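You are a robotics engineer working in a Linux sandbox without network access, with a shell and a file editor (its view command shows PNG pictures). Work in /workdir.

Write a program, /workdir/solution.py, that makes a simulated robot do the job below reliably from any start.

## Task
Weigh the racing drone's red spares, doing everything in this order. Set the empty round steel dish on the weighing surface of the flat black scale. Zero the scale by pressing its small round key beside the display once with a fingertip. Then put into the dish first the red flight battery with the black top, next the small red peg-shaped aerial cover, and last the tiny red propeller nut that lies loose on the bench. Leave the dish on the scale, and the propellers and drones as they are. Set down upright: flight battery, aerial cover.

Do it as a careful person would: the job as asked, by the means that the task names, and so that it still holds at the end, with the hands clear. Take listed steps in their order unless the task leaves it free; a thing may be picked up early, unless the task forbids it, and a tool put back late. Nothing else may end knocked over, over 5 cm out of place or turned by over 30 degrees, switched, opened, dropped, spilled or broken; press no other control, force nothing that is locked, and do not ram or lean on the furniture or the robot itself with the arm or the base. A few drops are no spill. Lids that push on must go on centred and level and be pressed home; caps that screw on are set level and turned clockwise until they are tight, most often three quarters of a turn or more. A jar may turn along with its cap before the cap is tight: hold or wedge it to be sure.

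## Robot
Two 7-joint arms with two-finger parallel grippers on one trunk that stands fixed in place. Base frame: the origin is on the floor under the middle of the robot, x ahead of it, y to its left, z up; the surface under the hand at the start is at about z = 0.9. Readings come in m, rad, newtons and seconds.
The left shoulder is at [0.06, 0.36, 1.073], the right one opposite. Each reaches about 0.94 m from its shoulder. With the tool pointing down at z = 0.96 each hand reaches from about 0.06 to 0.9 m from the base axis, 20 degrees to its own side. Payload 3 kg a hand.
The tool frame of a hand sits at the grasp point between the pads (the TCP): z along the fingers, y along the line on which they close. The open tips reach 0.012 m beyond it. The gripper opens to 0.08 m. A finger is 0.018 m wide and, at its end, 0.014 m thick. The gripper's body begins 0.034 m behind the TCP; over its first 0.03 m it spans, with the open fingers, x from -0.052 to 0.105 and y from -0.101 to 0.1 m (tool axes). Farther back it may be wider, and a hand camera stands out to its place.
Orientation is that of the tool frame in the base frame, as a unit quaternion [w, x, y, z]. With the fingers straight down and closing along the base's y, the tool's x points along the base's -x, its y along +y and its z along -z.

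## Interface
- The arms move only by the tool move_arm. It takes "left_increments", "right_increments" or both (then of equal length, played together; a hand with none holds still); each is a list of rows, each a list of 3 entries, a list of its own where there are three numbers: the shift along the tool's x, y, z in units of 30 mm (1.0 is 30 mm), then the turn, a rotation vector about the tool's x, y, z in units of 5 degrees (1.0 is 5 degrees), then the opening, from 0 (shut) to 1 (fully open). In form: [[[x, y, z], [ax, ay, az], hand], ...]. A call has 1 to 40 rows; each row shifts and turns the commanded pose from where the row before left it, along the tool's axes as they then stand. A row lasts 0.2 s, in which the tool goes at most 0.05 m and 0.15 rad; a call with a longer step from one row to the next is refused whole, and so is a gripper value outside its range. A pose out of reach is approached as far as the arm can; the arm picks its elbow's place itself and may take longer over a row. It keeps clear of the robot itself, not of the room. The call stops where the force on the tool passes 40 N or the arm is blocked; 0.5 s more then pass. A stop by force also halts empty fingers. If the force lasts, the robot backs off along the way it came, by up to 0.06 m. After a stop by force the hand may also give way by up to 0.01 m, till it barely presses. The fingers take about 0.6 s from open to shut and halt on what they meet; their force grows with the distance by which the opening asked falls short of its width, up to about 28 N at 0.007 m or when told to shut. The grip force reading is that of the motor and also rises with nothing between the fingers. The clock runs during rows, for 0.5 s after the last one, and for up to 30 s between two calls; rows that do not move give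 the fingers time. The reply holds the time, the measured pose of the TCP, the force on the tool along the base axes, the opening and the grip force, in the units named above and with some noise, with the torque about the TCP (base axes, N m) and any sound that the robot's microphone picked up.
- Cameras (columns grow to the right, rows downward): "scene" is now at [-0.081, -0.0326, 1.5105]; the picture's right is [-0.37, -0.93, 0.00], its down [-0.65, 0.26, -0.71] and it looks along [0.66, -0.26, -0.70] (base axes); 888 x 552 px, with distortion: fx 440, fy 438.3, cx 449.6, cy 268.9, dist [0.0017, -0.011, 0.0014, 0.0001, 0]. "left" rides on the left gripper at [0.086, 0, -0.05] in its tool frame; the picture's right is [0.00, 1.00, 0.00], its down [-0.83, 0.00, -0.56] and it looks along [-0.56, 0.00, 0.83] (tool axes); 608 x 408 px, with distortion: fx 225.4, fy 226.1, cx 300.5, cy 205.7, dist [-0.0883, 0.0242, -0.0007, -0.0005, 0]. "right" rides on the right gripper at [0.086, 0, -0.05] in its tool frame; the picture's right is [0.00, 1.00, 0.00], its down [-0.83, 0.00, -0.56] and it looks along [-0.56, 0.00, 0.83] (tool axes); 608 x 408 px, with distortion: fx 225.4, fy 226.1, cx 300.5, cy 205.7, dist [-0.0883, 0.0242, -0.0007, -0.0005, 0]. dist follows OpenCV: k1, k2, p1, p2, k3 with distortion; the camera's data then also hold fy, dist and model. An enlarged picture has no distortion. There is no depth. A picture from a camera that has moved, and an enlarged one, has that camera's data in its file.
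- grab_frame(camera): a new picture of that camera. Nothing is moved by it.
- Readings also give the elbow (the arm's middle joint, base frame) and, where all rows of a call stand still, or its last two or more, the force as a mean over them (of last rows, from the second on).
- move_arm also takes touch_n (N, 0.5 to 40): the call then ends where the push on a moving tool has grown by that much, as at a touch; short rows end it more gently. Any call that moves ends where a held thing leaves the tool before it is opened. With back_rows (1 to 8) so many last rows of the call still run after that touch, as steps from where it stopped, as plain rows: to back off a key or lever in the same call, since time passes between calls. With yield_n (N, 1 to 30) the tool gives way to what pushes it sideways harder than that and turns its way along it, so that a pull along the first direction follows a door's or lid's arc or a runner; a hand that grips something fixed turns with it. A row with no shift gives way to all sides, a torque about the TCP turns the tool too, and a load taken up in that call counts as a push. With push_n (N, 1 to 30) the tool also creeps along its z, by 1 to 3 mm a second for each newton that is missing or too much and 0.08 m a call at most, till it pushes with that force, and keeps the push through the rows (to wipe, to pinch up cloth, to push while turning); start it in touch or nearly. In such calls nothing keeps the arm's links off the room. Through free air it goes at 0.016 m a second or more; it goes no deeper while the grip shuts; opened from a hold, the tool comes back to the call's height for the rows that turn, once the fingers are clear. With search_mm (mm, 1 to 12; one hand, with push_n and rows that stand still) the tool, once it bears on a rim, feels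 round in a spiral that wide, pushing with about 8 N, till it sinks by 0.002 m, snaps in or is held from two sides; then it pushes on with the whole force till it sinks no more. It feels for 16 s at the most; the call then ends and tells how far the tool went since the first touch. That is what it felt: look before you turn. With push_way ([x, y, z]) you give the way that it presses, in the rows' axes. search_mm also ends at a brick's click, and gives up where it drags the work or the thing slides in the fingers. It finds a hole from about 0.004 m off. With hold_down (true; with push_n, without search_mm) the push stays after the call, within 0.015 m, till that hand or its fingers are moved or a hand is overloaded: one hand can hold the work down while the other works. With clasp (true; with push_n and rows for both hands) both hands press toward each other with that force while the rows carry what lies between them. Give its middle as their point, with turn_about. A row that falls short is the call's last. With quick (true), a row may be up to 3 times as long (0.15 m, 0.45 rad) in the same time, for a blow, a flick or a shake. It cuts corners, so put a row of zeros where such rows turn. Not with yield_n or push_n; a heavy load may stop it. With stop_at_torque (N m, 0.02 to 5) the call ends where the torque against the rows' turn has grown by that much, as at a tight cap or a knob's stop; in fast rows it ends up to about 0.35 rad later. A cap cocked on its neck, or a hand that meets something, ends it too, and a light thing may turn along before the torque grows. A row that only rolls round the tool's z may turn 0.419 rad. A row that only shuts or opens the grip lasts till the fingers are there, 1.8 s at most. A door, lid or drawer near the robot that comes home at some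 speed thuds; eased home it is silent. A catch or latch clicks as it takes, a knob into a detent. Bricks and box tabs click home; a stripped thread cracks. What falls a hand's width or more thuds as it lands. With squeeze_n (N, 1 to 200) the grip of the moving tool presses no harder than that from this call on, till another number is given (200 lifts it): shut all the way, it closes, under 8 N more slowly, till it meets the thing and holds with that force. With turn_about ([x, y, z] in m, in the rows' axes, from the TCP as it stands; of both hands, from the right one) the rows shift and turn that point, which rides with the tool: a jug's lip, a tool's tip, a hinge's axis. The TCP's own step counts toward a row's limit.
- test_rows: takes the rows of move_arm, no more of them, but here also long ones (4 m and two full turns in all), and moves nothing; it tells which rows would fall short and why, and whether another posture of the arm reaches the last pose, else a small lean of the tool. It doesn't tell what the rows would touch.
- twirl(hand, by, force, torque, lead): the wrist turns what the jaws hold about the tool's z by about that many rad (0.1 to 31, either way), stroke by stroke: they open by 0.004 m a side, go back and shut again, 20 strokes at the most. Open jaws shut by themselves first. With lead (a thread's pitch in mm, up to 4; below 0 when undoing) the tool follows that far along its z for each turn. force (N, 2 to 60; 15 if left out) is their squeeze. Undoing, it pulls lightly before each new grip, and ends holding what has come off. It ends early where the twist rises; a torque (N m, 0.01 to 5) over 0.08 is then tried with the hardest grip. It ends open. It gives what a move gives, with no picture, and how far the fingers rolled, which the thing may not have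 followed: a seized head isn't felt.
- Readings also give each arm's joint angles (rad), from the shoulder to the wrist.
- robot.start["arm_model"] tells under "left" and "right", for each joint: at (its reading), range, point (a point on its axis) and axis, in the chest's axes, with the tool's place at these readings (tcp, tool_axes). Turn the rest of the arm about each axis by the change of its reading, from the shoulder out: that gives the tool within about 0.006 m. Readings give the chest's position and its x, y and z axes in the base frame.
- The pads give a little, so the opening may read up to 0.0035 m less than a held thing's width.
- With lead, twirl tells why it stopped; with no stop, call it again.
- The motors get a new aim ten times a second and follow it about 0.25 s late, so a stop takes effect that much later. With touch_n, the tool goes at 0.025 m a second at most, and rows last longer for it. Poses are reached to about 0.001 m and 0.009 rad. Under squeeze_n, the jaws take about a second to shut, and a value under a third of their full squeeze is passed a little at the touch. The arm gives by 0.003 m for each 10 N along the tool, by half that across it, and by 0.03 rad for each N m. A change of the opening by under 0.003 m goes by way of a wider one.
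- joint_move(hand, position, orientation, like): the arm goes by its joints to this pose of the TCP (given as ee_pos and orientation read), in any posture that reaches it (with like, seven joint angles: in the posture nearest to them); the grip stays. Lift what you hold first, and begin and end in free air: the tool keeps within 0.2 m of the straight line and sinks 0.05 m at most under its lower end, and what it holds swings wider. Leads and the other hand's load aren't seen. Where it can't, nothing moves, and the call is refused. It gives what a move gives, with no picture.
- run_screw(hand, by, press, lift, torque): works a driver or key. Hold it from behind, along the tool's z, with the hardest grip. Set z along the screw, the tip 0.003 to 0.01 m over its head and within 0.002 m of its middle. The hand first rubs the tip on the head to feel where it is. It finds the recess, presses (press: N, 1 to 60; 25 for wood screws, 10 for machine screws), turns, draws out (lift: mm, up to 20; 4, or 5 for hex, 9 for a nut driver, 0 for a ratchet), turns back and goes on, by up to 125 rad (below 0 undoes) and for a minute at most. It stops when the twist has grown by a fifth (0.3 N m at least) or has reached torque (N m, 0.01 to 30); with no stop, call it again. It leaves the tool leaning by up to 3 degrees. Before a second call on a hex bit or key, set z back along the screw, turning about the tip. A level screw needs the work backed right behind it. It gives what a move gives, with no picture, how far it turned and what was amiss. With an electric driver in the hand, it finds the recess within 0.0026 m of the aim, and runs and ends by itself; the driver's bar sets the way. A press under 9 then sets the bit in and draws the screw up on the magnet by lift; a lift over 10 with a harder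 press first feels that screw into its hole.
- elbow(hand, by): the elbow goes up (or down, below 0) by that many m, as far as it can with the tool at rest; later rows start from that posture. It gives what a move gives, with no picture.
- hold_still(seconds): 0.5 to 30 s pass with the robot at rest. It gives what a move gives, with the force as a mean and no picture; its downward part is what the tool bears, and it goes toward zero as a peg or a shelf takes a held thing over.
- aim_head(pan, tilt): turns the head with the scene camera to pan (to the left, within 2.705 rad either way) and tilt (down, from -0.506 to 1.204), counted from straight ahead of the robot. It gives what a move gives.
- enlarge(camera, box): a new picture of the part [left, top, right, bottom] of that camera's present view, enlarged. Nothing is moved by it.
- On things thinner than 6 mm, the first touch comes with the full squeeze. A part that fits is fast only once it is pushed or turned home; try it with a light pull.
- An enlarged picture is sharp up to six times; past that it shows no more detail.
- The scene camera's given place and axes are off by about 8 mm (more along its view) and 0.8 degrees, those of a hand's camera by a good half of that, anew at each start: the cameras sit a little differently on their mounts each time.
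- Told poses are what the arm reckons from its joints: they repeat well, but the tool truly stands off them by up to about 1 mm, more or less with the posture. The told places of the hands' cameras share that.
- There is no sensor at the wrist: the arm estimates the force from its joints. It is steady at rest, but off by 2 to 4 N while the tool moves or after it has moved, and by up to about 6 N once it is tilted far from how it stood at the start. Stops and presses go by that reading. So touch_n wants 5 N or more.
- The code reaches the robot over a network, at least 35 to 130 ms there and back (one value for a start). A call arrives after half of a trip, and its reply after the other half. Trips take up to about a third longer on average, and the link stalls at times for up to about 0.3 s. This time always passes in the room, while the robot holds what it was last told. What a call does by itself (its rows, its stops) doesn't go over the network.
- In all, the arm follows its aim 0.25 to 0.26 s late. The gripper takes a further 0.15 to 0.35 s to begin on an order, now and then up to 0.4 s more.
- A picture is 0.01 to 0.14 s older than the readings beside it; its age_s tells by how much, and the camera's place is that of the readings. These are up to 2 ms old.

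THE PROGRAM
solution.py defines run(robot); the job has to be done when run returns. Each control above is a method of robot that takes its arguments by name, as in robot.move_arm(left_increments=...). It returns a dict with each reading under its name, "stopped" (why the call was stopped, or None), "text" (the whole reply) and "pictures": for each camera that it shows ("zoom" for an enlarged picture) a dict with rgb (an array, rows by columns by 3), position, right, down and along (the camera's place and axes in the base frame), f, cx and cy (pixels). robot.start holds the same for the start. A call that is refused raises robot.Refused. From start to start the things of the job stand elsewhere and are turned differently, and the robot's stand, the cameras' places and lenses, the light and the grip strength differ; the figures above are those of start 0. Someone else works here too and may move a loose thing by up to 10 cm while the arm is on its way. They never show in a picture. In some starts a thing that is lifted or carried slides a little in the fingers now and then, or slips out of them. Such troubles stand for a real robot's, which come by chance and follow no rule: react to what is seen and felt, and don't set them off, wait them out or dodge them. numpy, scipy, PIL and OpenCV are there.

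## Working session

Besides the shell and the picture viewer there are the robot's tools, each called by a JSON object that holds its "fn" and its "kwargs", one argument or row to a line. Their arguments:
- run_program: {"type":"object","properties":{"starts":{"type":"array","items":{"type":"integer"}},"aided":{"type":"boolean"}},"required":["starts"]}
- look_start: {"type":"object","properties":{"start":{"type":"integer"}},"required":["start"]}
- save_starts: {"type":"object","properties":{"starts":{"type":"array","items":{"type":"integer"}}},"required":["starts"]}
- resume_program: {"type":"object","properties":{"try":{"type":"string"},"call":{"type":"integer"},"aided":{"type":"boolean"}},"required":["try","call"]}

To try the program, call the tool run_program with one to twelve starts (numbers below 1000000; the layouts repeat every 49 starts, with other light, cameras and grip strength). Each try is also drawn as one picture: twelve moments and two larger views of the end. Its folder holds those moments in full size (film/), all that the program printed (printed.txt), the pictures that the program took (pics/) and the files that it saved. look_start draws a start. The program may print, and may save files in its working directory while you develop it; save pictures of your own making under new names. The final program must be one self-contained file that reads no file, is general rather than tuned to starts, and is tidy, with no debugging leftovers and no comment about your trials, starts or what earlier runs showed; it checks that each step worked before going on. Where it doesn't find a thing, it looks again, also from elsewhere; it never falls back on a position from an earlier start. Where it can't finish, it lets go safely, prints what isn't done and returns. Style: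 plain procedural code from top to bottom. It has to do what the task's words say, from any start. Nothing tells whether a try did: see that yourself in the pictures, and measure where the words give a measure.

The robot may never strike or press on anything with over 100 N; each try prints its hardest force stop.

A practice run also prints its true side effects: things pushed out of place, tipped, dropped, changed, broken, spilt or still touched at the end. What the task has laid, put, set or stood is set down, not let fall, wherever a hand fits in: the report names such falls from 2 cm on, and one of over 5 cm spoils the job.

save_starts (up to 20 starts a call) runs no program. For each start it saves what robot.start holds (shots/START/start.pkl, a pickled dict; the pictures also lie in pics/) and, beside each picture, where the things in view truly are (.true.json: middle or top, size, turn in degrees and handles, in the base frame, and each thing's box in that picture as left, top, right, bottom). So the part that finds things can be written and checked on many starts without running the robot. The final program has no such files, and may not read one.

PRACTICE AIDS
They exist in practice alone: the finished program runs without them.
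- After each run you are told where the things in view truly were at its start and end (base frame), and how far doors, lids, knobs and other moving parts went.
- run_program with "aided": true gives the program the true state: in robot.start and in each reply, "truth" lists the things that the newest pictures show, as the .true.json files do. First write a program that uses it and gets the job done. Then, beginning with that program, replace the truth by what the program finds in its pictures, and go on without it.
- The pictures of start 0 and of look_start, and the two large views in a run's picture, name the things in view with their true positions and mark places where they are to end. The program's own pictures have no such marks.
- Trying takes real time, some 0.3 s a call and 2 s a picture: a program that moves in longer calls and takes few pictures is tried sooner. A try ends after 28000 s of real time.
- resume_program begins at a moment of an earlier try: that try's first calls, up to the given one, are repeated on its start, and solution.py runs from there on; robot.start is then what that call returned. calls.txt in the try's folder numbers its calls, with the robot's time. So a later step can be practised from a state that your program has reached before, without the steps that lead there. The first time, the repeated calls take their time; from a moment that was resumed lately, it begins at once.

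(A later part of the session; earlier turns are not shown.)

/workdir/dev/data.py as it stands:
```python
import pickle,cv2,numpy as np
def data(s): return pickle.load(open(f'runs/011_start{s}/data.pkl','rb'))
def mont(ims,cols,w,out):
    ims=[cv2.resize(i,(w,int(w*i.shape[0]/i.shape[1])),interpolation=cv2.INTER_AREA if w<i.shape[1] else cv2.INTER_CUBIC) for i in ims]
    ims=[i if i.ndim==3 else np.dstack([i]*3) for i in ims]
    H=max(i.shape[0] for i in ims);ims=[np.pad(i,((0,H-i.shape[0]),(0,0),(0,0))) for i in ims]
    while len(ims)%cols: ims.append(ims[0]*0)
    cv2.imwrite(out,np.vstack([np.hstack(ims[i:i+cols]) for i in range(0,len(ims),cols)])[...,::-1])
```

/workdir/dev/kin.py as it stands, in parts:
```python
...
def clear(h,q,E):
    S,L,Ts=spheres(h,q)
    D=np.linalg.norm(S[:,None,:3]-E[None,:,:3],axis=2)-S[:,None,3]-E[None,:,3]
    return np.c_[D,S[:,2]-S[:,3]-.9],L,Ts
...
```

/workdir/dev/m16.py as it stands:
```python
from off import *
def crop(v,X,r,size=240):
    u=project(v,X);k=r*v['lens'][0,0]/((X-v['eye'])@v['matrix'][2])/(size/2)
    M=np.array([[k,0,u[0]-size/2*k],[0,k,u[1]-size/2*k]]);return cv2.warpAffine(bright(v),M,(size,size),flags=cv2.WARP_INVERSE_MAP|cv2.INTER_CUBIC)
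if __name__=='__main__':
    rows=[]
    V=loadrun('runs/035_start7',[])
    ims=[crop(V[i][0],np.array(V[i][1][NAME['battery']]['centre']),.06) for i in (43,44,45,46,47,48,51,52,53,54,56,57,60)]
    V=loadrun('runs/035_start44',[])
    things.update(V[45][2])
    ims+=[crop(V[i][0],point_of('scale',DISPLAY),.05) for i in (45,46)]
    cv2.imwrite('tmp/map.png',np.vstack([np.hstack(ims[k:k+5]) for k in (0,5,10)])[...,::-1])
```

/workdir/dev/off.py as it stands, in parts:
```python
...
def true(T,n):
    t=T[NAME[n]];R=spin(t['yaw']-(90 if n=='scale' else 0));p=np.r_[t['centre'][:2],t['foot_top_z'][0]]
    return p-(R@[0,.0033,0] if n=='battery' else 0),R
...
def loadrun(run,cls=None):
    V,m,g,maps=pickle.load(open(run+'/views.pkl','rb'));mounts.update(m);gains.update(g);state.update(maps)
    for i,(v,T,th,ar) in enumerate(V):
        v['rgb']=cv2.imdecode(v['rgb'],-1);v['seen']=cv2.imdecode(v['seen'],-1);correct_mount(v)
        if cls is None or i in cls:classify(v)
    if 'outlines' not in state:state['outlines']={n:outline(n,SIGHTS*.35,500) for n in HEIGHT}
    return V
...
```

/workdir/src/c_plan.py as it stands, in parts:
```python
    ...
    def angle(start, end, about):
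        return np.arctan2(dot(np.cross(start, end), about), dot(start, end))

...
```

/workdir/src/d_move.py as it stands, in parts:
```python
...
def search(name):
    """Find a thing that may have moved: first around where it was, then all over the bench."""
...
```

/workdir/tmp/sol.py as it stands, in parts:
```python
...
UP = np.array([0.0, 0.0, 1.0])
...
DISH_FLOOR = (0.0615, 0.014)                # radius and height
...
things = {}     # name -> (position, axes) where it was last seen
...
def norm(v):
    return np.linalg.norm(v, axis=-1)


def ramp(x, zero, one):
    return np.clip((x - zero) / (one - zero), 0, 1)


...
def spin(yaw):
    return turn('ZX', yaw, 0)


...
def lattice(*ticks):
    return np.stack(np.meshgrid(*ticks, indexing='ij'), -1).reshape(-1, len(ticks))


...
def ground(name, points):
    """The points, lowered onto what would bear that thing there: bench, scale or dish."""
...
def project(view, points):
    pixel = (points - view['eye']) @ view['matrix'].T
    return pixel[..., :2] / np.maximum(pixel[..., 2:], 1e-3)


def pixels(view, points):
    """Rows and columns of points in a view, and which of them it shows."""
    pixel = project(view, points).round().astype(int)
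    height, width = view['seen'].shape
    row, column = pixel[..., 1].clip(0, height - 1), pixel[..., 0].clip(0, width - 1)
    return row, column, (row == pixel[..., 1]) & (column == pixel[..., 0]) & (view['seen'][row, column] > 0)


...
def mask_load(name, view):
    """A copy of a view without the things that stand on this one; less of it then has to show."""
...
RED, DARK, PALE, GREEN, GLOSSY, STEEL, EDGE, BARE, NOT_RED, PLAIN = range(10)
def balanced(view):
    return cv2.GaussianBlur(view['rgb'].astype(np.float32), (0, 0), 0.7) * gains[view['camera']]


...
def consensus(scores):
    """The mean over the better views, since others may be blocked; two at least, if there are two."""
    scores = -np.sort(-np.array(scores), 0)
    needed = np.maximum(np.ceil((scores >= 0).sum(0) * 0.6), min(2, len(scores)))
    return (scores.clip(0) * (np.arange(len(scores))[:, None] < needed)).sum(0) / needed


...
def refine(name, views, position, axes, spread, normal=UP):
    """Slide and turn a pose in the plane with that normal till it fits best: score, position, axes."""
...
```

```bash
cd /workdir && awk '$1>=222 && $1<=330' runs/038_start40/log.txt | sed -E 's/ +/ /g' | cut -c1-180; awk '$1>=483 && $1<=512' runs/038_start40/log.txt | sed -E 's/ +/ /g'| cut -c1-180
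```

```text
 223 #148 m r [0.4604, 0.0723, 1.0382] y140 l15 b-0 s0 sw-29 q -0.3,0.5,1.3,1.9 gap 0.0 F [1.4, 1.8, 1.1] 
 223 travel -> ok
 224 snap -> view 46 right
 224 read_display -> 0.029500000000000002 0.58
 224 plan_transfer -> battery 1.01 of 1.01
 224 pick battery r [0.612, -0.1855, 0.969] y-24 l0 b0 s0 [142 208 149 139 136 84 20 36]
 224 route -> None z 1.06 [143 206 179 156 131 78 38 65] 
 232 #151 m r [0.6132, -0.1851, 1.0632] y-24 l0 b-0 s0 sw-9 q -0.6,0.2,0.9,2.0 gap 0.0536 F [1.7, -0.1, -0.7] 
 232 travel -> ok
 233 snap -> view 47 right
 233 accept -> battery True 0.79 [ 0.612 -0.184 0.937] z[0. 0. 1.] yaw 70 TRUE [0.61, -0.185, 0.939] yaw 68.0 tilt 0 foot 0.9
 236 #154 m r [0.6119, -0.184, 1.0143] y-24 l0 b-0 s0 sw-11 q -0.6,0.2,0.9,2.0 gap 0.0536 F [0.0, -0.6, 0.0] 
 237 snap -> view 48 right
 237 accept -> battery True 0.75 [ 0.613 -0.184 0.937] z[0. 0. 1.] yaw 66 TRUE [0.61, -0.185, 0.939] yaw 68.0 tilt 0 foot 0.9
 240 #157 m r [0.6124, -0.1842, 0.969] y-24 l-0 b-0 s0 sw-15 q -0.5,0.3,0.9,2.1 gap 0.0536 F [1.1, 1.0, 0.0] 
 242 #158 m r [0.6124, -0.1844, 0.9691] y-24 l-0 b0 s0 sw-15 q -0.5,0.3,0.9,2.1 gap 0.0391 F [1.5, 0.8, -0.3] 
 243 #159 m r [0.6124, -0.1838, 0.9907] y-24 l-0 b-0 s0 sw-13 q -0.6,0.3,0.9,2.0 gap 0.0075 F [1.2, 0.0, 0.9] 
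 243 pick -> False
 243 search battery
 243 route -> None z 1.07 [143 203 168 148 190 139 58 15] 
 243 SHIFT flight battery [0.608, -0.187, 0.941] [0.607, -0.181, 1.021] 16
 252 #160 m r [0.5919, -0.1848, 1.0689] y180 l15 b0 s0 sw8 q -0.7,-0.2,1.1,2.2 gap 0.0075 F [0.9, 2.3, -2.6] 
 252 travel -> ok
 253 snap -> view 49 right
 253 route -> None z 1.07 [142 203 162 159 188 171 102 54] 
 253 SHIFT flight battery [0.607, -0.181, 1.021] [0.619, -0.179, 1.021] 15
 258 #163 m r [0.6168, -0.1635, 1.0694] y81 l15 b0 s0 sw-16 q -0.4,0.3,0.9,1.8 gap 0.0075 F [0.5, 1.3, -0.1] 
 258 travel -> ok
 260 snap -> view 50 right
 260 route -> None z 1.07 [141 183 128 158 225 200 130 55] 
 260 SHIFT flight battery [0.618, -0.179, 1.021] [0.618, -0.188, 1.021] 15
 263 #166 m r [0.6327, -0.1836, 1.069] y-0 l15 b0 s0 sw-16 q -0.3,0.4,0.7,1.6 gap 0.0075 F [0.4, 1.0, -0.9] 
 263 travel -> ok
 264 snap -> view 51 right
 264 snap -> view 52 scene
 264 accept -> battery False 0.36 [ 0.763 -0.189 0.937] z[0. 0. 1.] yaw 55 TRUE [0.618, -0.189, 1.021] yaw 89.0 tilt 15 foot 0.976
 264 route -> None z 1.07 [141 183 128 140 135 148 68 56] 
 264 SHIFT flight battery [0.618, -0.189, 1.021] [0.614, -0.32, 0.919] 90
 274 #170 m r [0.5793, -0.2494, 1.0702] y-180 l15 b0 s0 sw11 q -0.6,-0.2,0.8,2.3 gap 0.0 F [1.1, -0.2, 0.0] 
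 274 travel -> ok
 275 snap -> view 53 right
 275 route -> None z 1.07 [142 202 181 144 135 149 71 58] 
 276 #173 m r [0.5794, -0.2496, 1.07] y180 l15 b0 s0 sw11 q -0.6,-0.2,0.8,2.3 gap 0.0 F [1.5, 1.1, -1.5] stopped in row 1 (right hand): the held thing left the tool; the commanded 
 278 route -> None z 1.07 [142 202 181 144 135 149 71 58] 
 283 #175 m r [0.6032, -0.2305, 1.0693] y80 l15 b-0 s0 sw-10 q -0.7,0.2,1.0,1.9 gap 0.0 F [0.9, 0.5, 1.3] 
 283 travel -> ok
 284 snap -> view 54 right
 284 route -> None z 1.07 [142 190 143 132 198 179 108 60] 
 288 #178 m r [0.62, -0.2501, 1.0692] y0 l15 b-0 s0 sw-15 q -0.6,0.3,0.8,1.7 gap 0.0 F [0.1, -0.3, 0.2] 
 288 travel -> ok
 289 snap -> view 55 right
 289 snap -> view 56 scene
 289 accept -> battery True 0.78 [ 0.609 -0.318 0.919] z[ 0.4 -0.9 0. ] yaw -69 TRUE [0.614, -0.32, 0.919] yaw 122.0 tilt 90 foot 0.9
 289 nudge battery
 289 plan_transfer -> battery -1.02 of -1.02
 289 pick battery r [0.6152, -0.3325, 0.919] y-65 l47 b0 s0 [135 86 21 21 -3 17 -2 -1]
 289 route -> None z 1.07 [139 123 56 36 39 68 34 9] 
 297 #182 m r [0.6153, -0.332, 1.0142] y-66 l47 b0 s0 sw-16 q -0.8,0.4,0.7,1.8 gap 0.0542 F [-0.5, -1.2, -2.8] 
 297 travel -> ok
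 298 snap -> view 57 right
 298 accept -> battery True 0.78 [ 0.61 -0.319 0.919] z[ 0.4 -0.9 0. ] yaw -69 TRUE [0.614, -0.32, 0.919] yaw 122.0 tilt 90 foot 0.9
 301 #185 m r [0.617, -0.3339, 0.9663] y-66 l47 b-0 s0 sw-17 q -0.7,0.5,0.7,1.8 gap 0.0539 F [3.9, -1.6, 5.4] 
 302 snap -> view 58 right
 302 accept -> battery True 0.86 [ 0.61 -0.319 0.919] z[ 0.4 -0.9 0. ] yaw -70 TRUE [0.614, -0.32, 0.919] yaw 46.0 tilt 90 foot 0.9
 304 #188 m r [0.6172, -0.3341, 0.9659] y-66 l47 b-1 s0 sw-17 q -0.7,0.5,0.6,1.8 gap 0.0539 F [2.1, -2.0, 1.6] stopped in row 3 (right hand): the force on the tool changed by as mu
 305 #189 m r [0.617, -0.3341, 0.966] y-66 l47 b-1 s0 sw-17 q -0.7,0.5,0.6,1.8 gap 0.0536 F [4.0, -2.2, 3.1] 
 306 #190 m r [0.6167, -0.3338, 0.9659] y-65 l47 b0 s0 sw-17 q -0.7,0.5,0.6,1.8 gap 0.0539 F [1.8, -3.9, 5.6] 
 306 pick -> False
 306 search battery
 306 route -> None z 1.07 [139 126 61 40 37 77 28 6] 
 314 #191 m r [0.5887, -0.3212, 1.0631] y174 l14 b-2 s0 sw11 q -0.8,-0.2,0.8,2.3 gap 0.0542 F [1.1, 0.7, -0.4] 
 315 #192 m r [0.5881, -0.3187, 1.0658] y180 l16 b-0 s0 sw12 q -0.8,-0.3,0.9,2.4 gap 0.0542 F [0.2, -1.6, -0.9] 
 315 route -> None z 1.07 [142 203 189 116 87 123 68 58] 
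 317 #193 m r [0.5903, -0.3196, 1.0694] y180 l15 b-0 s0 sw12 q -0.8,-0.2,0.9,2.3 gap 0.0542 F [0.2, 0.7, -0.1] 
 317 travel -> ok
 318 snap -> view 59 right
 318 route -> None z 1.07 [142 203 164 119 90 127 65 49] 
 323 #196 m r [0.6127, -0.2997, 1.07] y80 l15 b-0 s0 sw-10 q -0.9,0.2,1.1,2.0 gap 0.0542 F [0.6, 0.5, 0.1] 
 323 travel -> ok
 324 snap -> view 60 right
 324 route -> None z 1.07 [141 177 128 105 184 164 93 65] 
 328 #199 m r [0.63, -0.3192, 1.0692] y0 l15 b0 s0 sw-17 q -0.7,0.3,0.9,1.7 gap 0.0542 F [1.5, -0.1, 0.4] 
 328 travel -> ok
 329 snap -> view 61 right
 329 snap -> view 62 scene
 329 accept -> battery True 0.67 [ 0.609 -0.319 0.919] z[ 0.4 -0.9 0. ] yaw -70 TRUE [0.613, -0.321, 0.919] yaw -157.0 tilt 90 foot 0.9
 329 nudge battery
 329 plan_transfer -> battery -1.01 of -1.01
 329 pick battery r [0.6154, -0.3325, 0.919] y-66 l47 b0 s0 [135 86 20 21 -4 17 -2 -1]
 329 route -> None z 1.07 [139 124 57 36 39 67 33 8] 
 483 snap -> view 85 right
 483 snap -> view 86 scene
 483 accept -> battery True 0.71 [ 0.608 -0.321 0.919] z[ 0.4 -0.9 0. ] yaw -73 TRUE [0.613, -0.322, 0.919] yaw 55.0 tilt 90 foot 0.9
 483 nudge battery
 483 plan_transfer -> battery -1.00 of -1.00
 483 pick battery r [0.6129, -0.3341, 0.919] y-69 l48 b0 s0 [136 90 19 17 -3 17 -2 -1]
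 483 route -> None z 1.07 [139 130 59 33 41 66 28 8] 
 490 #284 m r [0.6128, -0.3339, 1.0142] y-69 l48 b-0 s0 sw58 q -2.3,-1.0,1.7,1.8 gap 0.0542 F [1.5, -2.5, -3.9] 
 490 travel -> ok
 491 snap -> view 87 right
 491 accept -> battery True 0.78 [ 0.609 -0.322 0.919] z[ 0.4 -0.9 0. ] yaw -72 TRUE [0.613, -0.322, 0.919] yaw 55.0 tilt 90 foot 0.9
 494 #287 m r [0.6136, -0.3366, 0.9654] y-69 l48 b-0 s0 sw59 q -2.3,-1.0,1.7,1.8 gap 0.0539 F [2.8, -1.3, 2.0] 
 495 snap -> view 88 right
 495 accept -> battery True 0.83 [ 0.609 -0.321 0.919] z[ 0.4 -0.9 0. ] yaw -72 TRUE [0.613, -0.322, 0.919] yaw 55.0 tilt 90 foot 0.9
 498 #290 m r [0.6135, -0.3331, 0.9206] y-69 l48 b-1 s0 sw60 q -2.3,-1.1,1.8,1.8 gap 0.0536 F [4.9, -0.2, 4.7] 
 500 #291 m r [0.6131, -0.3334, 0.9194] y-70 l48 b-0 s0 sw60 q -2.3,-1.1,1.8,1.8 gap 0.0351 F [2.1, 0.4, 1.0] 
 501 #292 m r [0.6129, -0.3333, 0.9203] y-70 l48 b-0 s0 sw60 q -2.3,-1.1,1.8,1.8 gap 0.0351 F [3.2, -1.3, 0.2] 
 504 #293 m r [0.6722, -0.3339, 0.9209] y-70 l48 b0 s0 sw60 q -2.5,-1.1,1.9,1.6 gap 0.0351 F [0.1, -2.4, -5.3] 
 505 #294 m r [0.6723, -0.3339, 0.9423] y-70 l48 b0 s0 sw59 q -2.5,-1.1,1.9,1.6 gap 0.0351 F [0.6, -1.7, -4.0] 
 505 pick -> True
 505 put on_bench
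 505 route -> battery z [1.08 1.08 0.98 0.99 0.99 0.99 1. 1. 1. 1. 1. 1. 1. 0.99 0.99 0.99 0.98 0.98 0.98 0.97 0.97 0.97] [136 95 45 41 21 60 13 9] 16
```

```bash
cd /workdir && cat dev/off.py dev/m10.py | head -120; cat > tmp/v.py <<'E'
import sys; sys.path.insert(0,'dev')
from m16 import *
V=loadrun('runs/038_start40',[])
X=np.array([.613,-.32,.93])
ims=[crop(V[i][0],X,r,400) for i,r in ((56,.16),(53,.16),(55,.16))]
ims2=[crop(V[i][0],np.array([.618,-.185,1.03]),r,400) for i,r in ((52,.07),(50,.07),(51,.07))]
cv2.imwrite('tmp/map.png',np.vstack([np.hstack(ims),np.hstack(ims2)])[...,::-1])
E
python tmp/v.py
```

```text
import pickle,sys,time,glob
src=''.join(open(f).read() for f in sorted(glob.glob('src/[a-y]_*.py')))
open('tmp/sol.py','w').write(src);sys.path.insert(0,'tmp')
from sol import *
import sol
from data import mont
np.set_printoptions(precision=3,suppress=True,linewidth=220)
NAME={'scale':'kitchen scale','dish':'steel parts dish','battery':'flight battery','cover':'aerial cover','nut':'propeller nut'}
GAP={'survey':.08,'aerial':.04,'flight':.07,'kitchen':0,'propeller':.03,'steel':.03}
def load(s,run='012'):
    D=pickle.load(open(f'runs/{run}_start{s}/data.pkl','rb'));mounts.update(pickle.load(open(f'tmp/mount2_{s}.pkl','rb')))
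    V=[make_view(c,p) for t,c,p,T in D]
    for c in mounts:gains[c]=white_balance([v for v,d in zip(V,D) if v['camera']==c and d[0][:4] in('head','surv')])
    for v,d in zip(V,D):
        classify(v)
        if v['camera']!='scene':
            R=v['axes']@np.array([[0,1,0],[-.829,0,-.559],[-.559,0,.829]]);mask_fingers(v,v['position']-R@[.086,0,-.05],R,.004 if run=='012' else GAP[d[0].split()[0]])
    if 'outlines' not in state:t=time.time();state['outlines']={n:outline(n,SIGHTS*.35,500) for n in HEIGHT};print('outlines',time.time()-t)
    return D,V
def true(T,n):
    t=T[NAME[n]];R=spin(t['yaw']-(90 if n=='scale' else 0));p=np.r_[t['centre'][:2],t['foot_top_z'][0]]
    return p-(R@[0,.0033,0] if n=='battery' else 0),R
def err(T,n,f):
    if f[1] is None:return 'none'
    p,R=true(T,n);a=np.degrees(np.arctan2(*(R.T@f[2])[1::-1,0]));a=(a+90)%180-90 if n=='battery' else a if n=='scale' else 0
    return '%s %.2f/%.2f (%.1f %.1f) %s%s'%(n[:4],f[0],sorted([0]+[g[0] for g in state['fits']])[-2],*((f[1]-p)[:2]*1000),'%.1fd'%a if a else '',' LYING' if f[2][2,2]<.9 else '')
COL={RED:(255,0,0),DARK:(0,0,255),PALE:(255,255,255),GREEN:(0,255,0),GLOSSY:(0,0,255),STEEL:(0,255,255),EDGE:(255,0,255)}
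def overlay(v,n,p,R,size=300):
    X=p+R@(UP*HEIGHT[n]/2);u=project(v,X);k=1.4*np.hypot(RADIUS[n],HEIGHT[n]/2)*v['lens'][0,0]/((X-v['eye'])@v['matrix'][2])/(size/2)
    M=np.array([[k,0,u[0]-size/2*k],[0,k,u[1]-size/2*k]]);im=cv2.warpAffine((255*(v['rgb']/255)**.7).astype(np.uint8),M,(size,size),flags=cv2.WARP_INVERSE_MAP|cv2.INTER_CUBIC)
    P,c=outline(n,((v['eye']-p)@R)[None],5000)
    for q,cc in zip(((project(v,p+P[0]@R.T)-u)/k+size/2).astype(int),c[0]):
        if cc in COL and q.min()>=0 and q.max()<size:im[q[1],q[0]]=COL[cc]
    return im
def loadrun(run,cls=None):
    V,m,g,maps=pickle.load(open(run+'/views.pkl','rb'));mounts.update(m);gains.update(g);state.update(maps)
    for i,(v,T,th,ar) in enumerate(V):
        v['rgb']=cv2.imdecode(v['rgb'],-1);v['seen']=cv2.imdecode(v['seen'],-1);correct_mount(v)
        if cls is None or i in cls:classify(v)
    if 'outlines' not in state:state['outlines']={n:outline(n,SIGHTS*.35,500) for n in HEIGHT}
    return V
def bright(v):return (255*(v['rgb']/255)**.7).astype(np.uint8)
# offline loaded routes
from off import *
import re;state.update(failed=[],regrasped=[],bumps=0)
def d(h,st):
    y, b, l = Rotation.from_matrix(st[1] @ np.diag([-1., 1, -1])).as_euler('ZXY', degrees=True)
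    return '%s %s y%.0f l%.0f b%.0f s%.0f'%(h[0],st[0],y,l,b,st[2])
def setat(h,st,gap):
    state['readings']={h+'_ee_pos':st[0],h+'_orientation':np.roll(Rotation.from_matrix(st[1]).as_quat(),1),h+'_finger_gap':gap}
    arms[h]={'swivel':st[2],'load':None}
def go(n,goals):
    G=all_grasps(n);m,h,st=plan_transfer(n,G,goals(n));held=held_as(n,st);m2,s2=plan_place(h,n,held,st,goals(n))
    setat(h,raised(h,st,HOVER[n]+.005),np.mean(GRIPPED[n]));arms[h]['load']=(n,held);t=time.time()
    r=route(h,raised(h,s2,HOVER[n]+.005));t=time.time()-t;f=between(r,.02);P,A=frames(h,r)[-1]
    print(' ',n,'%.2f/%.2f'%(m,G[0][0]),d(h,st),'->',d(h,s2),'\n      foot',np.round(1000*((P+apply(A,held[0]))[:,2]-.9)).astype(int),'tilt %.0f'%np.degrees(np.arccos((A@held[1])[:,2,2].min().clip(-1,1))),np.round(1000*clearances(h,f,np.mean(GRIPPED[n]),n,BENCH).min(0)).astype(int)[1:],'%.0f'%(14*load_room(h,f).min()),'%.1fs'%t)
    things[n]=(s2[0]+s2[1]@held[0],s2[1]@held[1])
if __name__=='__main__':
  for r in sys.argv[1:]:
    V=loadrun('runs/'+r,[]);things.clear();things.update(next(v[2] for v in V if len(v[2])==5));map_clutter();print(r)
    if cut_off('cover'):go('cover',on_bench)
    go('dish',on_scale)
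    for n in('battery','cover','nut'):go(n,in_dish)
```

View /workdir/tmp/map.png

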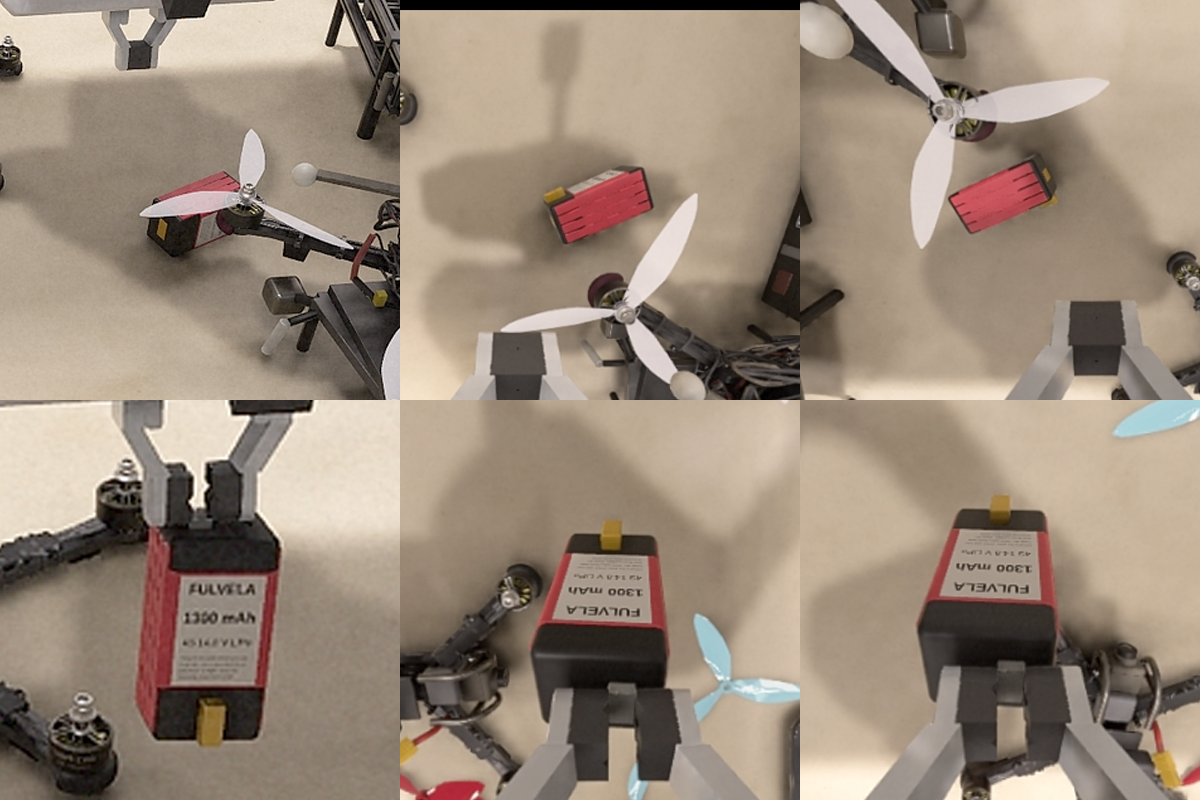

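```bash
cd /workdir && cat > tmp/v.py <<'E'
import sys,re; sys.path.insert(0,'dev')
from off import *
for r in sys.argv[1:]:
    L=open(r+'/log.txt').read().split('\n')
    ids=[int(re.search(r'view (\d+)',L[i-1])[1]) for i,l in enumerate(L) if ('read_display ->' in l or ('accept ->' in l and any('put -> True' in x for x in L[i-3:i]))) and 'view' in L[i-1]][-4:]
    last=[int(m[1]) for l in L for m in [re.search(r'view (\d+)',l)] if m][-4:]
    V=loadrun(r,ids+last); out=[]
    for group in [[i] for i in ids]+[last]:
        things.clear(); things.update(V[group[-1]][2]); T=V[group[-1]][1]
        vs=[mask_load('dish',V[i][0]) for i in group]
        f=refine('dish',vs,*things['dish'],.003)
        g=max(refine('dish',vs,things['dish'][0]+.03*spin(a)[:,0],things['dish'][1],.003)[0] for a in (0,120,240)) if len(group)==1 else 0
        out.append('%.2f/%.2f %4.1f'%(f[0],g,1000*norm((f[1]-true(T,'dish')[0])[:2])))
    print(r[5:],' | '.join(out),flush=True)
E
python tmp/v.py runs/038_* > tmp/a.txt & python tmp/v.py runs/037_* > tmp/b.txt; wait; cat tmp/a.txt tmp/b.txt
```

```text
038_start15 0.59/0.43  2.3 | 0.49/0.45  1.5 | 0.54/0.49  0.8 | 0.57/0.54  2.0 | 0.52/0.00  0.6
038_start29 0.56/0.48  2.2 | 0.52/0.55  1.3 | 0.49/0.56  2.0 | 0.66/0.57  0.7 | 0.49/0.00  1.4
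038_start36 0.59/0.50  4.1 | 0.58/0.51  2.3 | 0.54/0.55  1.5 | 0.58/0.61  2.1 | 0.43/0.00  0.6
038_start37 0.56/0.53  1.7 | 0.00/0.00  3.2 | 0.54/0.51  1.7 | 0.61/0.60  2.2 | 0.53/0.00  1.0
038_start38 0.00/0.00  2.2 | 0.57/0.55  2.8 | 0.52/0.48  1.5 | 0.57/0.50  0.4 | 0.47/0.00  1.0
038_start40 0.00/0.00  3.8 | 0.55/0.54  0.7 | 0.57/0.58  1.2 | 0.64/0.52  2.4 | 0.52/0.00  1.3
038_start41 0.57/0.50  1.9 | 0.52/0.56  1.6 | 0.47/0.46  2.3 | 0.53/0.49  5.6 | 0.38/0.00  2.0
038_start42 0.59/0.50  2.0 | 0.52/0.53  1.5 | 0.60/0.61  1.1 | 0.67/0.57  4.4 | 0.54/0.00  0.2
038_start43 0.58/0.56  2.2 | 0.00/0.00  3.0 | 0.52/0.49  2.4 | 0.66/0.60  1.7 | 0.37/0.00  1.0
038_start61 0.57/0.53  3.6 | 0.51/0.55  2.5 | 0.58/0.60  2.9 | 0.65/0.60  2.3 | 0.51/0.00  1.2
037_start15 0.68/0.00  0.7
037_start18 0.57/0.45  1.0 | 0.54/0.55  0.5 | 0.59/0.62  0.4 | 0.59/0.61  2.2 | 0.55/0.00  1.4
037_start20 0.57/0.51  3.3 | 0.55/0.60  2.1 | 0.60/0.64  0.4 | 0.64/0.58  7.0 | 0.54/0.00  1.0
037_start22 0.53/0.52  0.5 | 0.00/0.00  3.9 | 0.57/0.53  1.2 | 0.54/0.58  3.6 | 0.52/0.00  1.7
037_start26 0.57/0.42  4.5 | 0.63/0.59  3.9 | 0.60/0.57  1.4 | 0.58/0.55  3.0 | 0.52/0.00  0.8
037_start28 0.57/0.49  2.7 | 0.54/0.54  3.4 | 0.62/0.62  2.1 | 0.61/0.60  3.3 | 0.54/0.00  2.1
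037_start29 0.56/0.50  2.2 | 0.56/0.59  2.3 | 0.51/0.52  1.8 | 0.66/0.62  2.4 | 0.50/0.00  1.3
037_start31 0.50/0.49  6.5 | 0.55/0.43  4.6 | 0.58/0.50  3.6 | 0.68/0.59  3.6 | 0.37/0.00  1.1
037_start32 0.57/0.55  1.7 | 0.46/0.50  1.8 | 0.60/0.64  1.2 | 0.65/0.57  3.7 | 0.54/0.00  0.7
037_start34 0.57/0.55  3.7 | 0.52/0.55  2.4 | 0.58/0.61  2.9 | 0.66/0.51  3.2 | 0.51/0.00  1.8
```

```bash
cd /workdir && cat > tmp/v2.py <<'E'
import sys,re; sys.path.insert(0,'dev')
from m16 import *
rows=[]
for r in sys.argv[1:]:
    L=open(r+'/log.txt').read().split('\n')
    last=[int(m[1]) for l in L for m in [re.search(r'view (\d+)',l)] if m][-4:]
    V=loadrun(r,last); T=V[last[-1]][1]; p=true(T,'dish')[0]+UP*.03
    rows.append(np.hstack([crop(V[i][0],p,.11,280) for i in last]))
    rows.append(np.hstack([crop(dict(V[i][0],rgb=V[i][0]['classes'][...,[EDGE,STEEL,BARE]].copy()),p,.11,280) for i in last]))
cv2.imwrite('tmp/map.png',np.vstack(rows)[...,::-1])
E
python tmp/v2.py runs/038_start41 runs/038_start15; grep -h -A3 "put -> True" runs/03[678]_*/log.txt | grep "accept -> dish" | sed -E 's/ +/ /g; s/z\[0\. 0\. 1\.\] yaw 0//' | cut -c16-95 | head -32
```

```text
dish True 0.55 [0.382 0.061 0.939]  TRUE [0.384, 0.06, 0.939] yaw -66.0 tilt 0 f
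dish True 0.63 [0.388 0.063 0.939]  TRUE [0.387, 0.062, 0.939] yaw -55.0 tilt 0 
dish True 0.50 [0.329 0.056 0.939]  TRUE [0.332, 0.059, 0.939] yaw -67.0 tilt 0 
dish True 0.53 [0.329 0.056 0.939]  TRUE [0.331, 0.056, 0.939] yaw -42.0 tilt 0 
dish True 0.62 [0.381 0.062 0.939]  TRUE [0.382, 0.062, 0.939] yaw -53.0 tilt 0 
dish True 0.52 [0.383 0.06 0.939]  TRUE [0.386, 0.063, 0.939] yaw -65.0 tilt 0 f
dish True 0.52 [0.379 0.008 0.939]  TRUE [0.382, 0.008, 0.939] yaw -57.0 tilt 0 
dish True 0.54 [0.38 0.061 0.939]  TRUE [0.383, 0.061, 0.939] yaw -68.0 tilt 0 f
dish True 0.57 [0.382 0.06 0.939]  TRUE [0.384, 0.062, 0.939] yaw -63.0 tilt 0 f
dish True 0.53 [0.381 0.063 0.939]  TRUE [0.385, 0.062, 0.939] yaw -67.0 tilt 0 
dish True 0.52 [0.38 0.06 0.939]  TRUE [0.383, 0.063, 0.939] yaw -65.0 tilt 0 fo
dish True 0.53 [0.383 0.061 0.939]  TRUE [0.384, 0.061, 0.939] yaw 102.0 tilt 0 
dish True 0.55 [0.328 0.056 0.939]  TRUE [0.331, 0.058, 0.939] yaw -69.0 tilt 0 
dish True 0.55 [0.33 0.061 0.939]  TRUE [0.332, 0.063, 0.939] yaw -154.0 tilt 0 
dish True 0.61 [0.388 0.069 0.939]  TRUE [0.386, 0.066, 0.939] yaw -53.0 tilt 0 
dish True 0.62 [0.339 0.017 0.939]  TRUE [0.335, 0.015, 0.939] yaw 130.0 tilt 0 
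dish True 0.57 [0.432 0.061 0.939]  TRUE [0.433, 0.059, 0.939] yaw -58.0 tilt 0 
dish True 0.61 [0.329 0.06 0.939]  TRUE [0.329, 0.059, 0.939] yaw -46.0 tilt 0 f
dish True 0.62 [0.381 0.058 0.939]  TRUE [0.38, 0.058, 0.939] yaw -68.0 tilt 0 f
dish True 0.62 [0.429 0.105 0.939]  TRUE [0.43, 0.108, 0.939] yaw 96.0 tilt 0 fo
dish True 0.52 [0.431 0.107 0.939]  TRUE [0.433, 0.109, 0.939] yaw -77.0 tilt 0 
dish True 0.48 [0.38 0.062 0.939]  TRUE [0.383, 0.06, 0.939] yaw 11.0 tilt 0 foo
dish True 0.61 [0.338 0.065 0.939]  TRUE [0.335, 0.063, 0.939] yaw -56.0 tilt 0 
dish True 0.64 [0.38 0.063 0.939]  TRUE [0.384, 0.062, 0.939] yaw -57.0 tilt 0 f
dish True 0.58 [0.427 0.112 0.939]  TRUE [0.431, 0.111, 0.939] yaw -143.0 tilt 0
dish True 0.61 [0.436 0.064 0.939]  TRUE [0.434, 0.064, 0.939] yaw -54.0 tilt 0 
```

View /workdir/tmp/map.png

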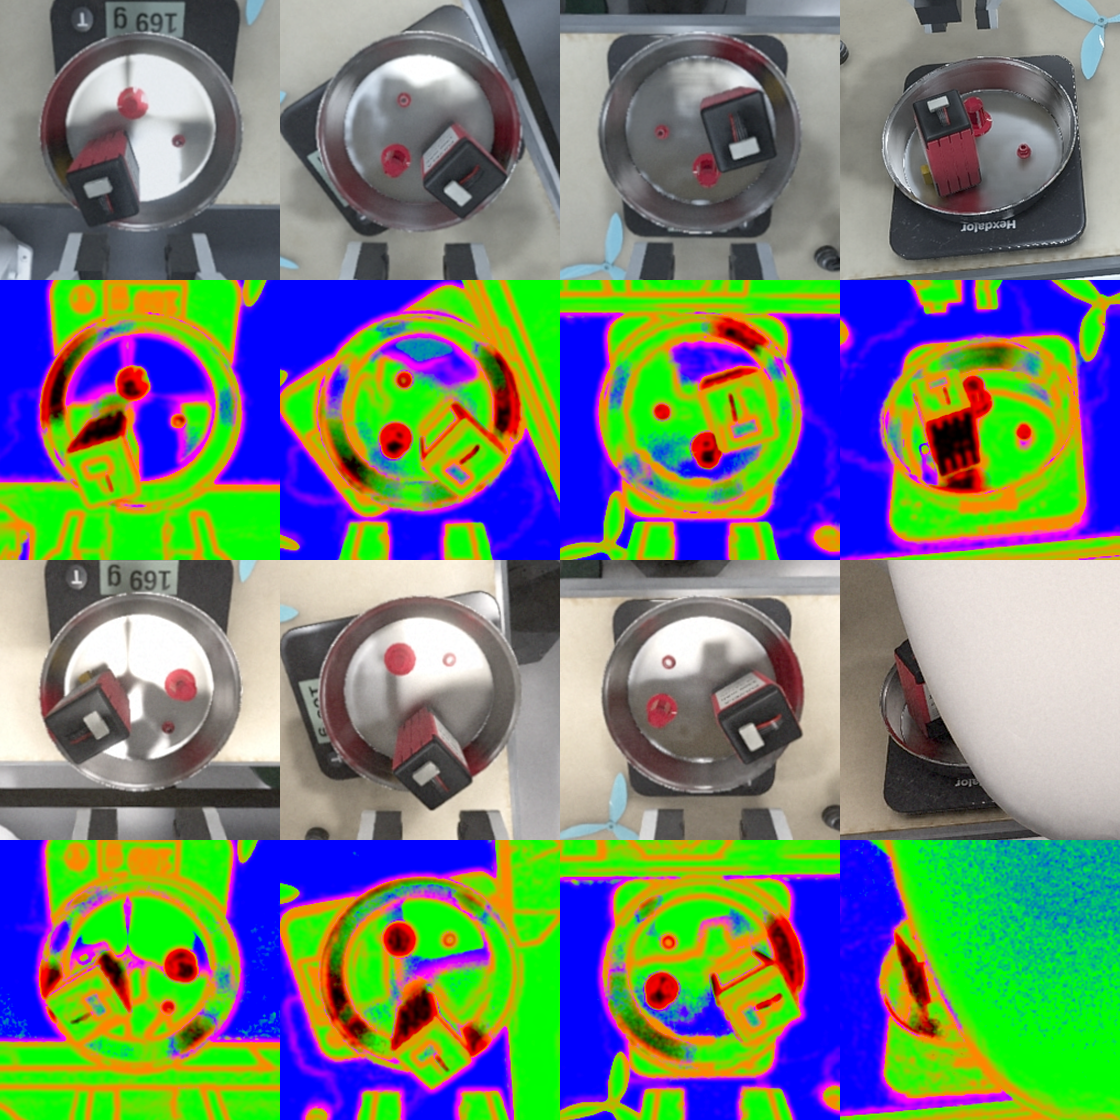

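```bash
cd /workdir && cp -r src tmp/src_038 && cat > tmp/v3.py <<'E'
import sys,re; sys.path.insert(0,'dev')
from off import *
def edges(view):
    light = cv2.GaussianBlur(np.log(balanced(view)[...,1] + 30), (0, 0), 0.6)
    slope = cv2.Sobel(light, -1, 0, 1) - 1j*cv2.Sobel(light, -1, 1, 0)
    view['edges'] = ndimage.gaussian_filter(ramp(abs(slope), 0.05, 0.3) * np.exp(2j*np.angle(slope)), 1.5).astype(np.complex64)
ring = spin(np.arange(0, 360, 8))[..., 0]
circles = np.r_[0.0735 * ring + UP * 0.0415, DISH_FLOOR[0] * ring[::2] + UP * DISH_FLOOR[1]]
def sc(views,spots):
    scores=[]
    for view in views:
        points = spots[:, None] + circles
        row, column, shown = pixels(view, points)
        tangent = (project(view, points + 0.01*np.cross(UP, circles)) - project(view, points)) @ [1, 1j]
        along = (view['edges'][row, column] * np.exp(-2j*np.angle(tangent))).real
        scores.append(np.where(shown.mean(1) > 0.5, (along*shown).sum(1).clip(0) / (shown.sum(1)+1), -1))
    return consensus(scores)
def loc(views,near,reach):
    second=None
    for step in (0.005,0.0007):
        ticks=np.arange(-reach,reach,step);spots=ground('dish',near+lattice(ticks,ticks,[0]))
        s=np.concatenate([sc(views,p) for p in np.array_split(spots,len(spots)//2000+1)]);near=spots[s.argmax()];reach=.005
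        if second is None: second=s[norm(spots-near)>.015].max(initial=0),s[norm(spots-near)>.05].max(initial=0); first=s.max()
    return s.max(),near,first,second
for r in sys.argv[1:]:
    L=open(r+'/log.txt').read().split('\n')
    ids=[int(re.search(r'view (\d+)',L[i-1])[1]) for i,l in enumerate(L) if 'accept -> dish' in l and 'view' in L[i-1] and 'scene' not in L[i-1]][-3:]
    last=[int(m[1]) for l in L for m in [re.search(r'view (\d+)',l)] if m][-4:]
    V=loadrun(r,[]); out=[]
    for group in [[0,1]+list(range(2,34,2))]+[[i] for i in ids]+[last]:
        things.clear(); things.update(V[max(group[-1],35)][2]); T=V[group[-1]][1]
        vs=[V[i][0] for i in group]
        for v in vs: edges(v)
        t=time.time();p=true(T,'dish')[0]
        f=loc(vs,p+[.0023,.0012,0],.3 if len(group)>4 else .1)
        out.append('%.2f %.2f/%.2f/%.2f %3.1f'%(f[0],f[2],*f[3],1000*norm((f[1]-p)[:2])))
    print(r[5:],' | '.join(out),flush=True)
E
time (python tmp/v3.py runs/038_* > tmp/a.txt & python tmp/v3.py runs/037_* > tmp/b.txt; wait); cat tmp/a.txt tmp/b.txt
```

```text
038_start15 0.66 0.65/0.40/0.22 1.9 | 0.67 0.66/0.23/0.15 2.3 | 0.69 0.64/0.26/0.22 2.3 | 0.64 0.56/0.28/0.23 1.9 | 0.57 0.55/0.21/0.09 1.4
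038_start29 0.68 0.62/0.37/0.21 1.2 | 0.64 0.59/0.27/0.19 1.7 | 0.68 0.59/0.32/0.19 1.4 | 0.67 0.59/0.26/0.13 0.8 | 0.60 0.55/0.26/0.11 0.3
038_start36 0.62 0.60/0.41/0.20 1.8 | 0.60 0.54/0.29/0.14 0.9 | 0.68 0.60/0.30/0.19 0.9 | 0.68 0.62/0.32/0.14 0.9 | 0.61 0.56/0.29/0.11 0.3
038_start37 0.67 0.63/0.41/0.21 1.7 | 0.67 0.57/0.26/0.16 3.0 | 0.66 0.56/0.30/0.23 1.2 | 0.68 0.57/0.30/0.16 1.8 | 0.59 0.53/0.25/0.10 0.8
038_start38 0.65 0.61/0.45/0.21 1.3 | 0.62 0.60/0.31/0.14 1.3 | 0.62 0.58/0.30/0.17 0.7 | 0.64 0.52/0.23/0.23 1.2 | 0.58 0.53/0.25/0.09 1.7
038_start40 0.65 0.65/0.37/0.23 1.5 | 0.60 0.59/0.24/0.20 3.8 | 0.67 0.62/0.27/0.14 3.3 | 0.65 0.64/0.22/0.22 3.9 | 0.61 0.55/0.27/0.09 0.9
038_start41 0.65 0.63/0.39/0.21 0.7 | 0.61 0.57/0.27/0.18 1.8 | 0.65 0.61/0.27/0.24 2.4 | 0.66 0.66/0.28/0.14 2.8 | 0.60 0.56/0.26/0.10 1.8
038_start42 0.64 0.64/0.41/0.19 2.1 | 0.64 0.62/0.24/0.15 1.8 | 0.69 0.66/0.28/0.21 2.3 | 0.69 0.69/0.30/0.18 3.0 | 0.60 0.55/0.26/0.09 1.8
038_start43 0.64 0.62/0.38/0.18 2.3 | 0.65 0.62/0.25/0.14 2.1 | 0.73 0.67/0.29/0.18 1.8 | 0.67 0.64/0.29/0.21 3.0 | 0.59 0.54/0.27/0.10 1.4
038_start61 0.63 0.58/0.41/0.23 0.3 | 0.63 0.57/0.30/0.20 0.9 | 0.62 0.53/0.29/0.23 2.9 | 0.68 0.62/0.35/0.15 2.3 | 0.58 0.52/0.25/0.09 1.2
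037_start15 0.66 0.65/0.39/0.21 1.4 | 0.29 0.28/0.26/0.07 21.2
037_start18 0.66 0.64/0.40/0.21 1.5 | 0.68 0.65/0.25/0.19 1.4 | 0.65 0.65/0.30/0.16 1.4 | 0.63 0.60/0.24/0.23 2.1 | 0.60 0.57/0.30/0.09 0.8
037_start20 0.64 0.60/0.40/0.21 1.2 | 0.63 0.58/0.23/0.17 2.5 | 0.64 0.60/0.25/0.16 2.5 | 0.64 0.54/0.28/0.23 1.9 | 0.60 0.53/0.25/0.09 0.3
037_start22 0.66 0.65/0.42/0.21 1.1 | 0.65 0.58/0.32/0.14 3.9 | 0.66 0.59/0.29/0.17 1.3 | 0.68 0.67/0.23/0.21 2.1 | 0.59 0.58/0.25/0.10 0.9
037_start26 0.64 0.61/0.40/0.22 2.3 | 0.58 0.54/0.22/0.15 3.5 | 0.66 0.61/0.26/0.16 2.8 | 0.64 0.63/0.27/0.25 4.3 | 0.58 0.54/0.24/0.11 2.3
037_start28 0.67 0.66/0.40/0.21 0.4 | 0.62 0.60/0.29/0.18 1.5 | 0.65 0.63/0.29/0.20 1.6 | 0.63 0.60/0.25/0.16 1.4 | 0.59 0.54/0.25/0.10 2.3
037_start29 0.68 0.63/0.37/0.22 1.2 | 0.65 0.60/0.27/0.19 0.3 | 0.72 0.65/0.30/0.17 1.5 | 0.68 0.57/0.25/0.21 2.3 | 0.60 0.55/0.28/0.10 1.8
037_start31 0.69 0.64/0.43/0.22 1.8 | 0.62 0.54/0.24/0.21 0.8 | 0.61 0.54/0.24/0.14 1.7 | 0.61 0.49/0.25/0.22 2.9 | 0.60 0.54/0.24/0.09 1.7
037_start32 0.67 0.65/0.39/0.21 1.5 | 0.60 0.55/0.32/0.21 2.0 | 0.61 0.52/0.27/0.21 0.8 | 0.65 0.61/0.35/0.17 2.5 | 0.62 0.59/0.30/0.09 1.6
037_start34 0.65 0.63/0.38/0.20 0.9 | 0.59 0.59/0.31/0.19 2.5 | 0.66 0.61/0.31/0.25 2.4 | 0.63 0.62/0.28/0.16 3.4 | 0.61 0.58/0.26/0.08 3.7
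real	0m35.161s
user	1m7.780s
sys	0m1.015s
```

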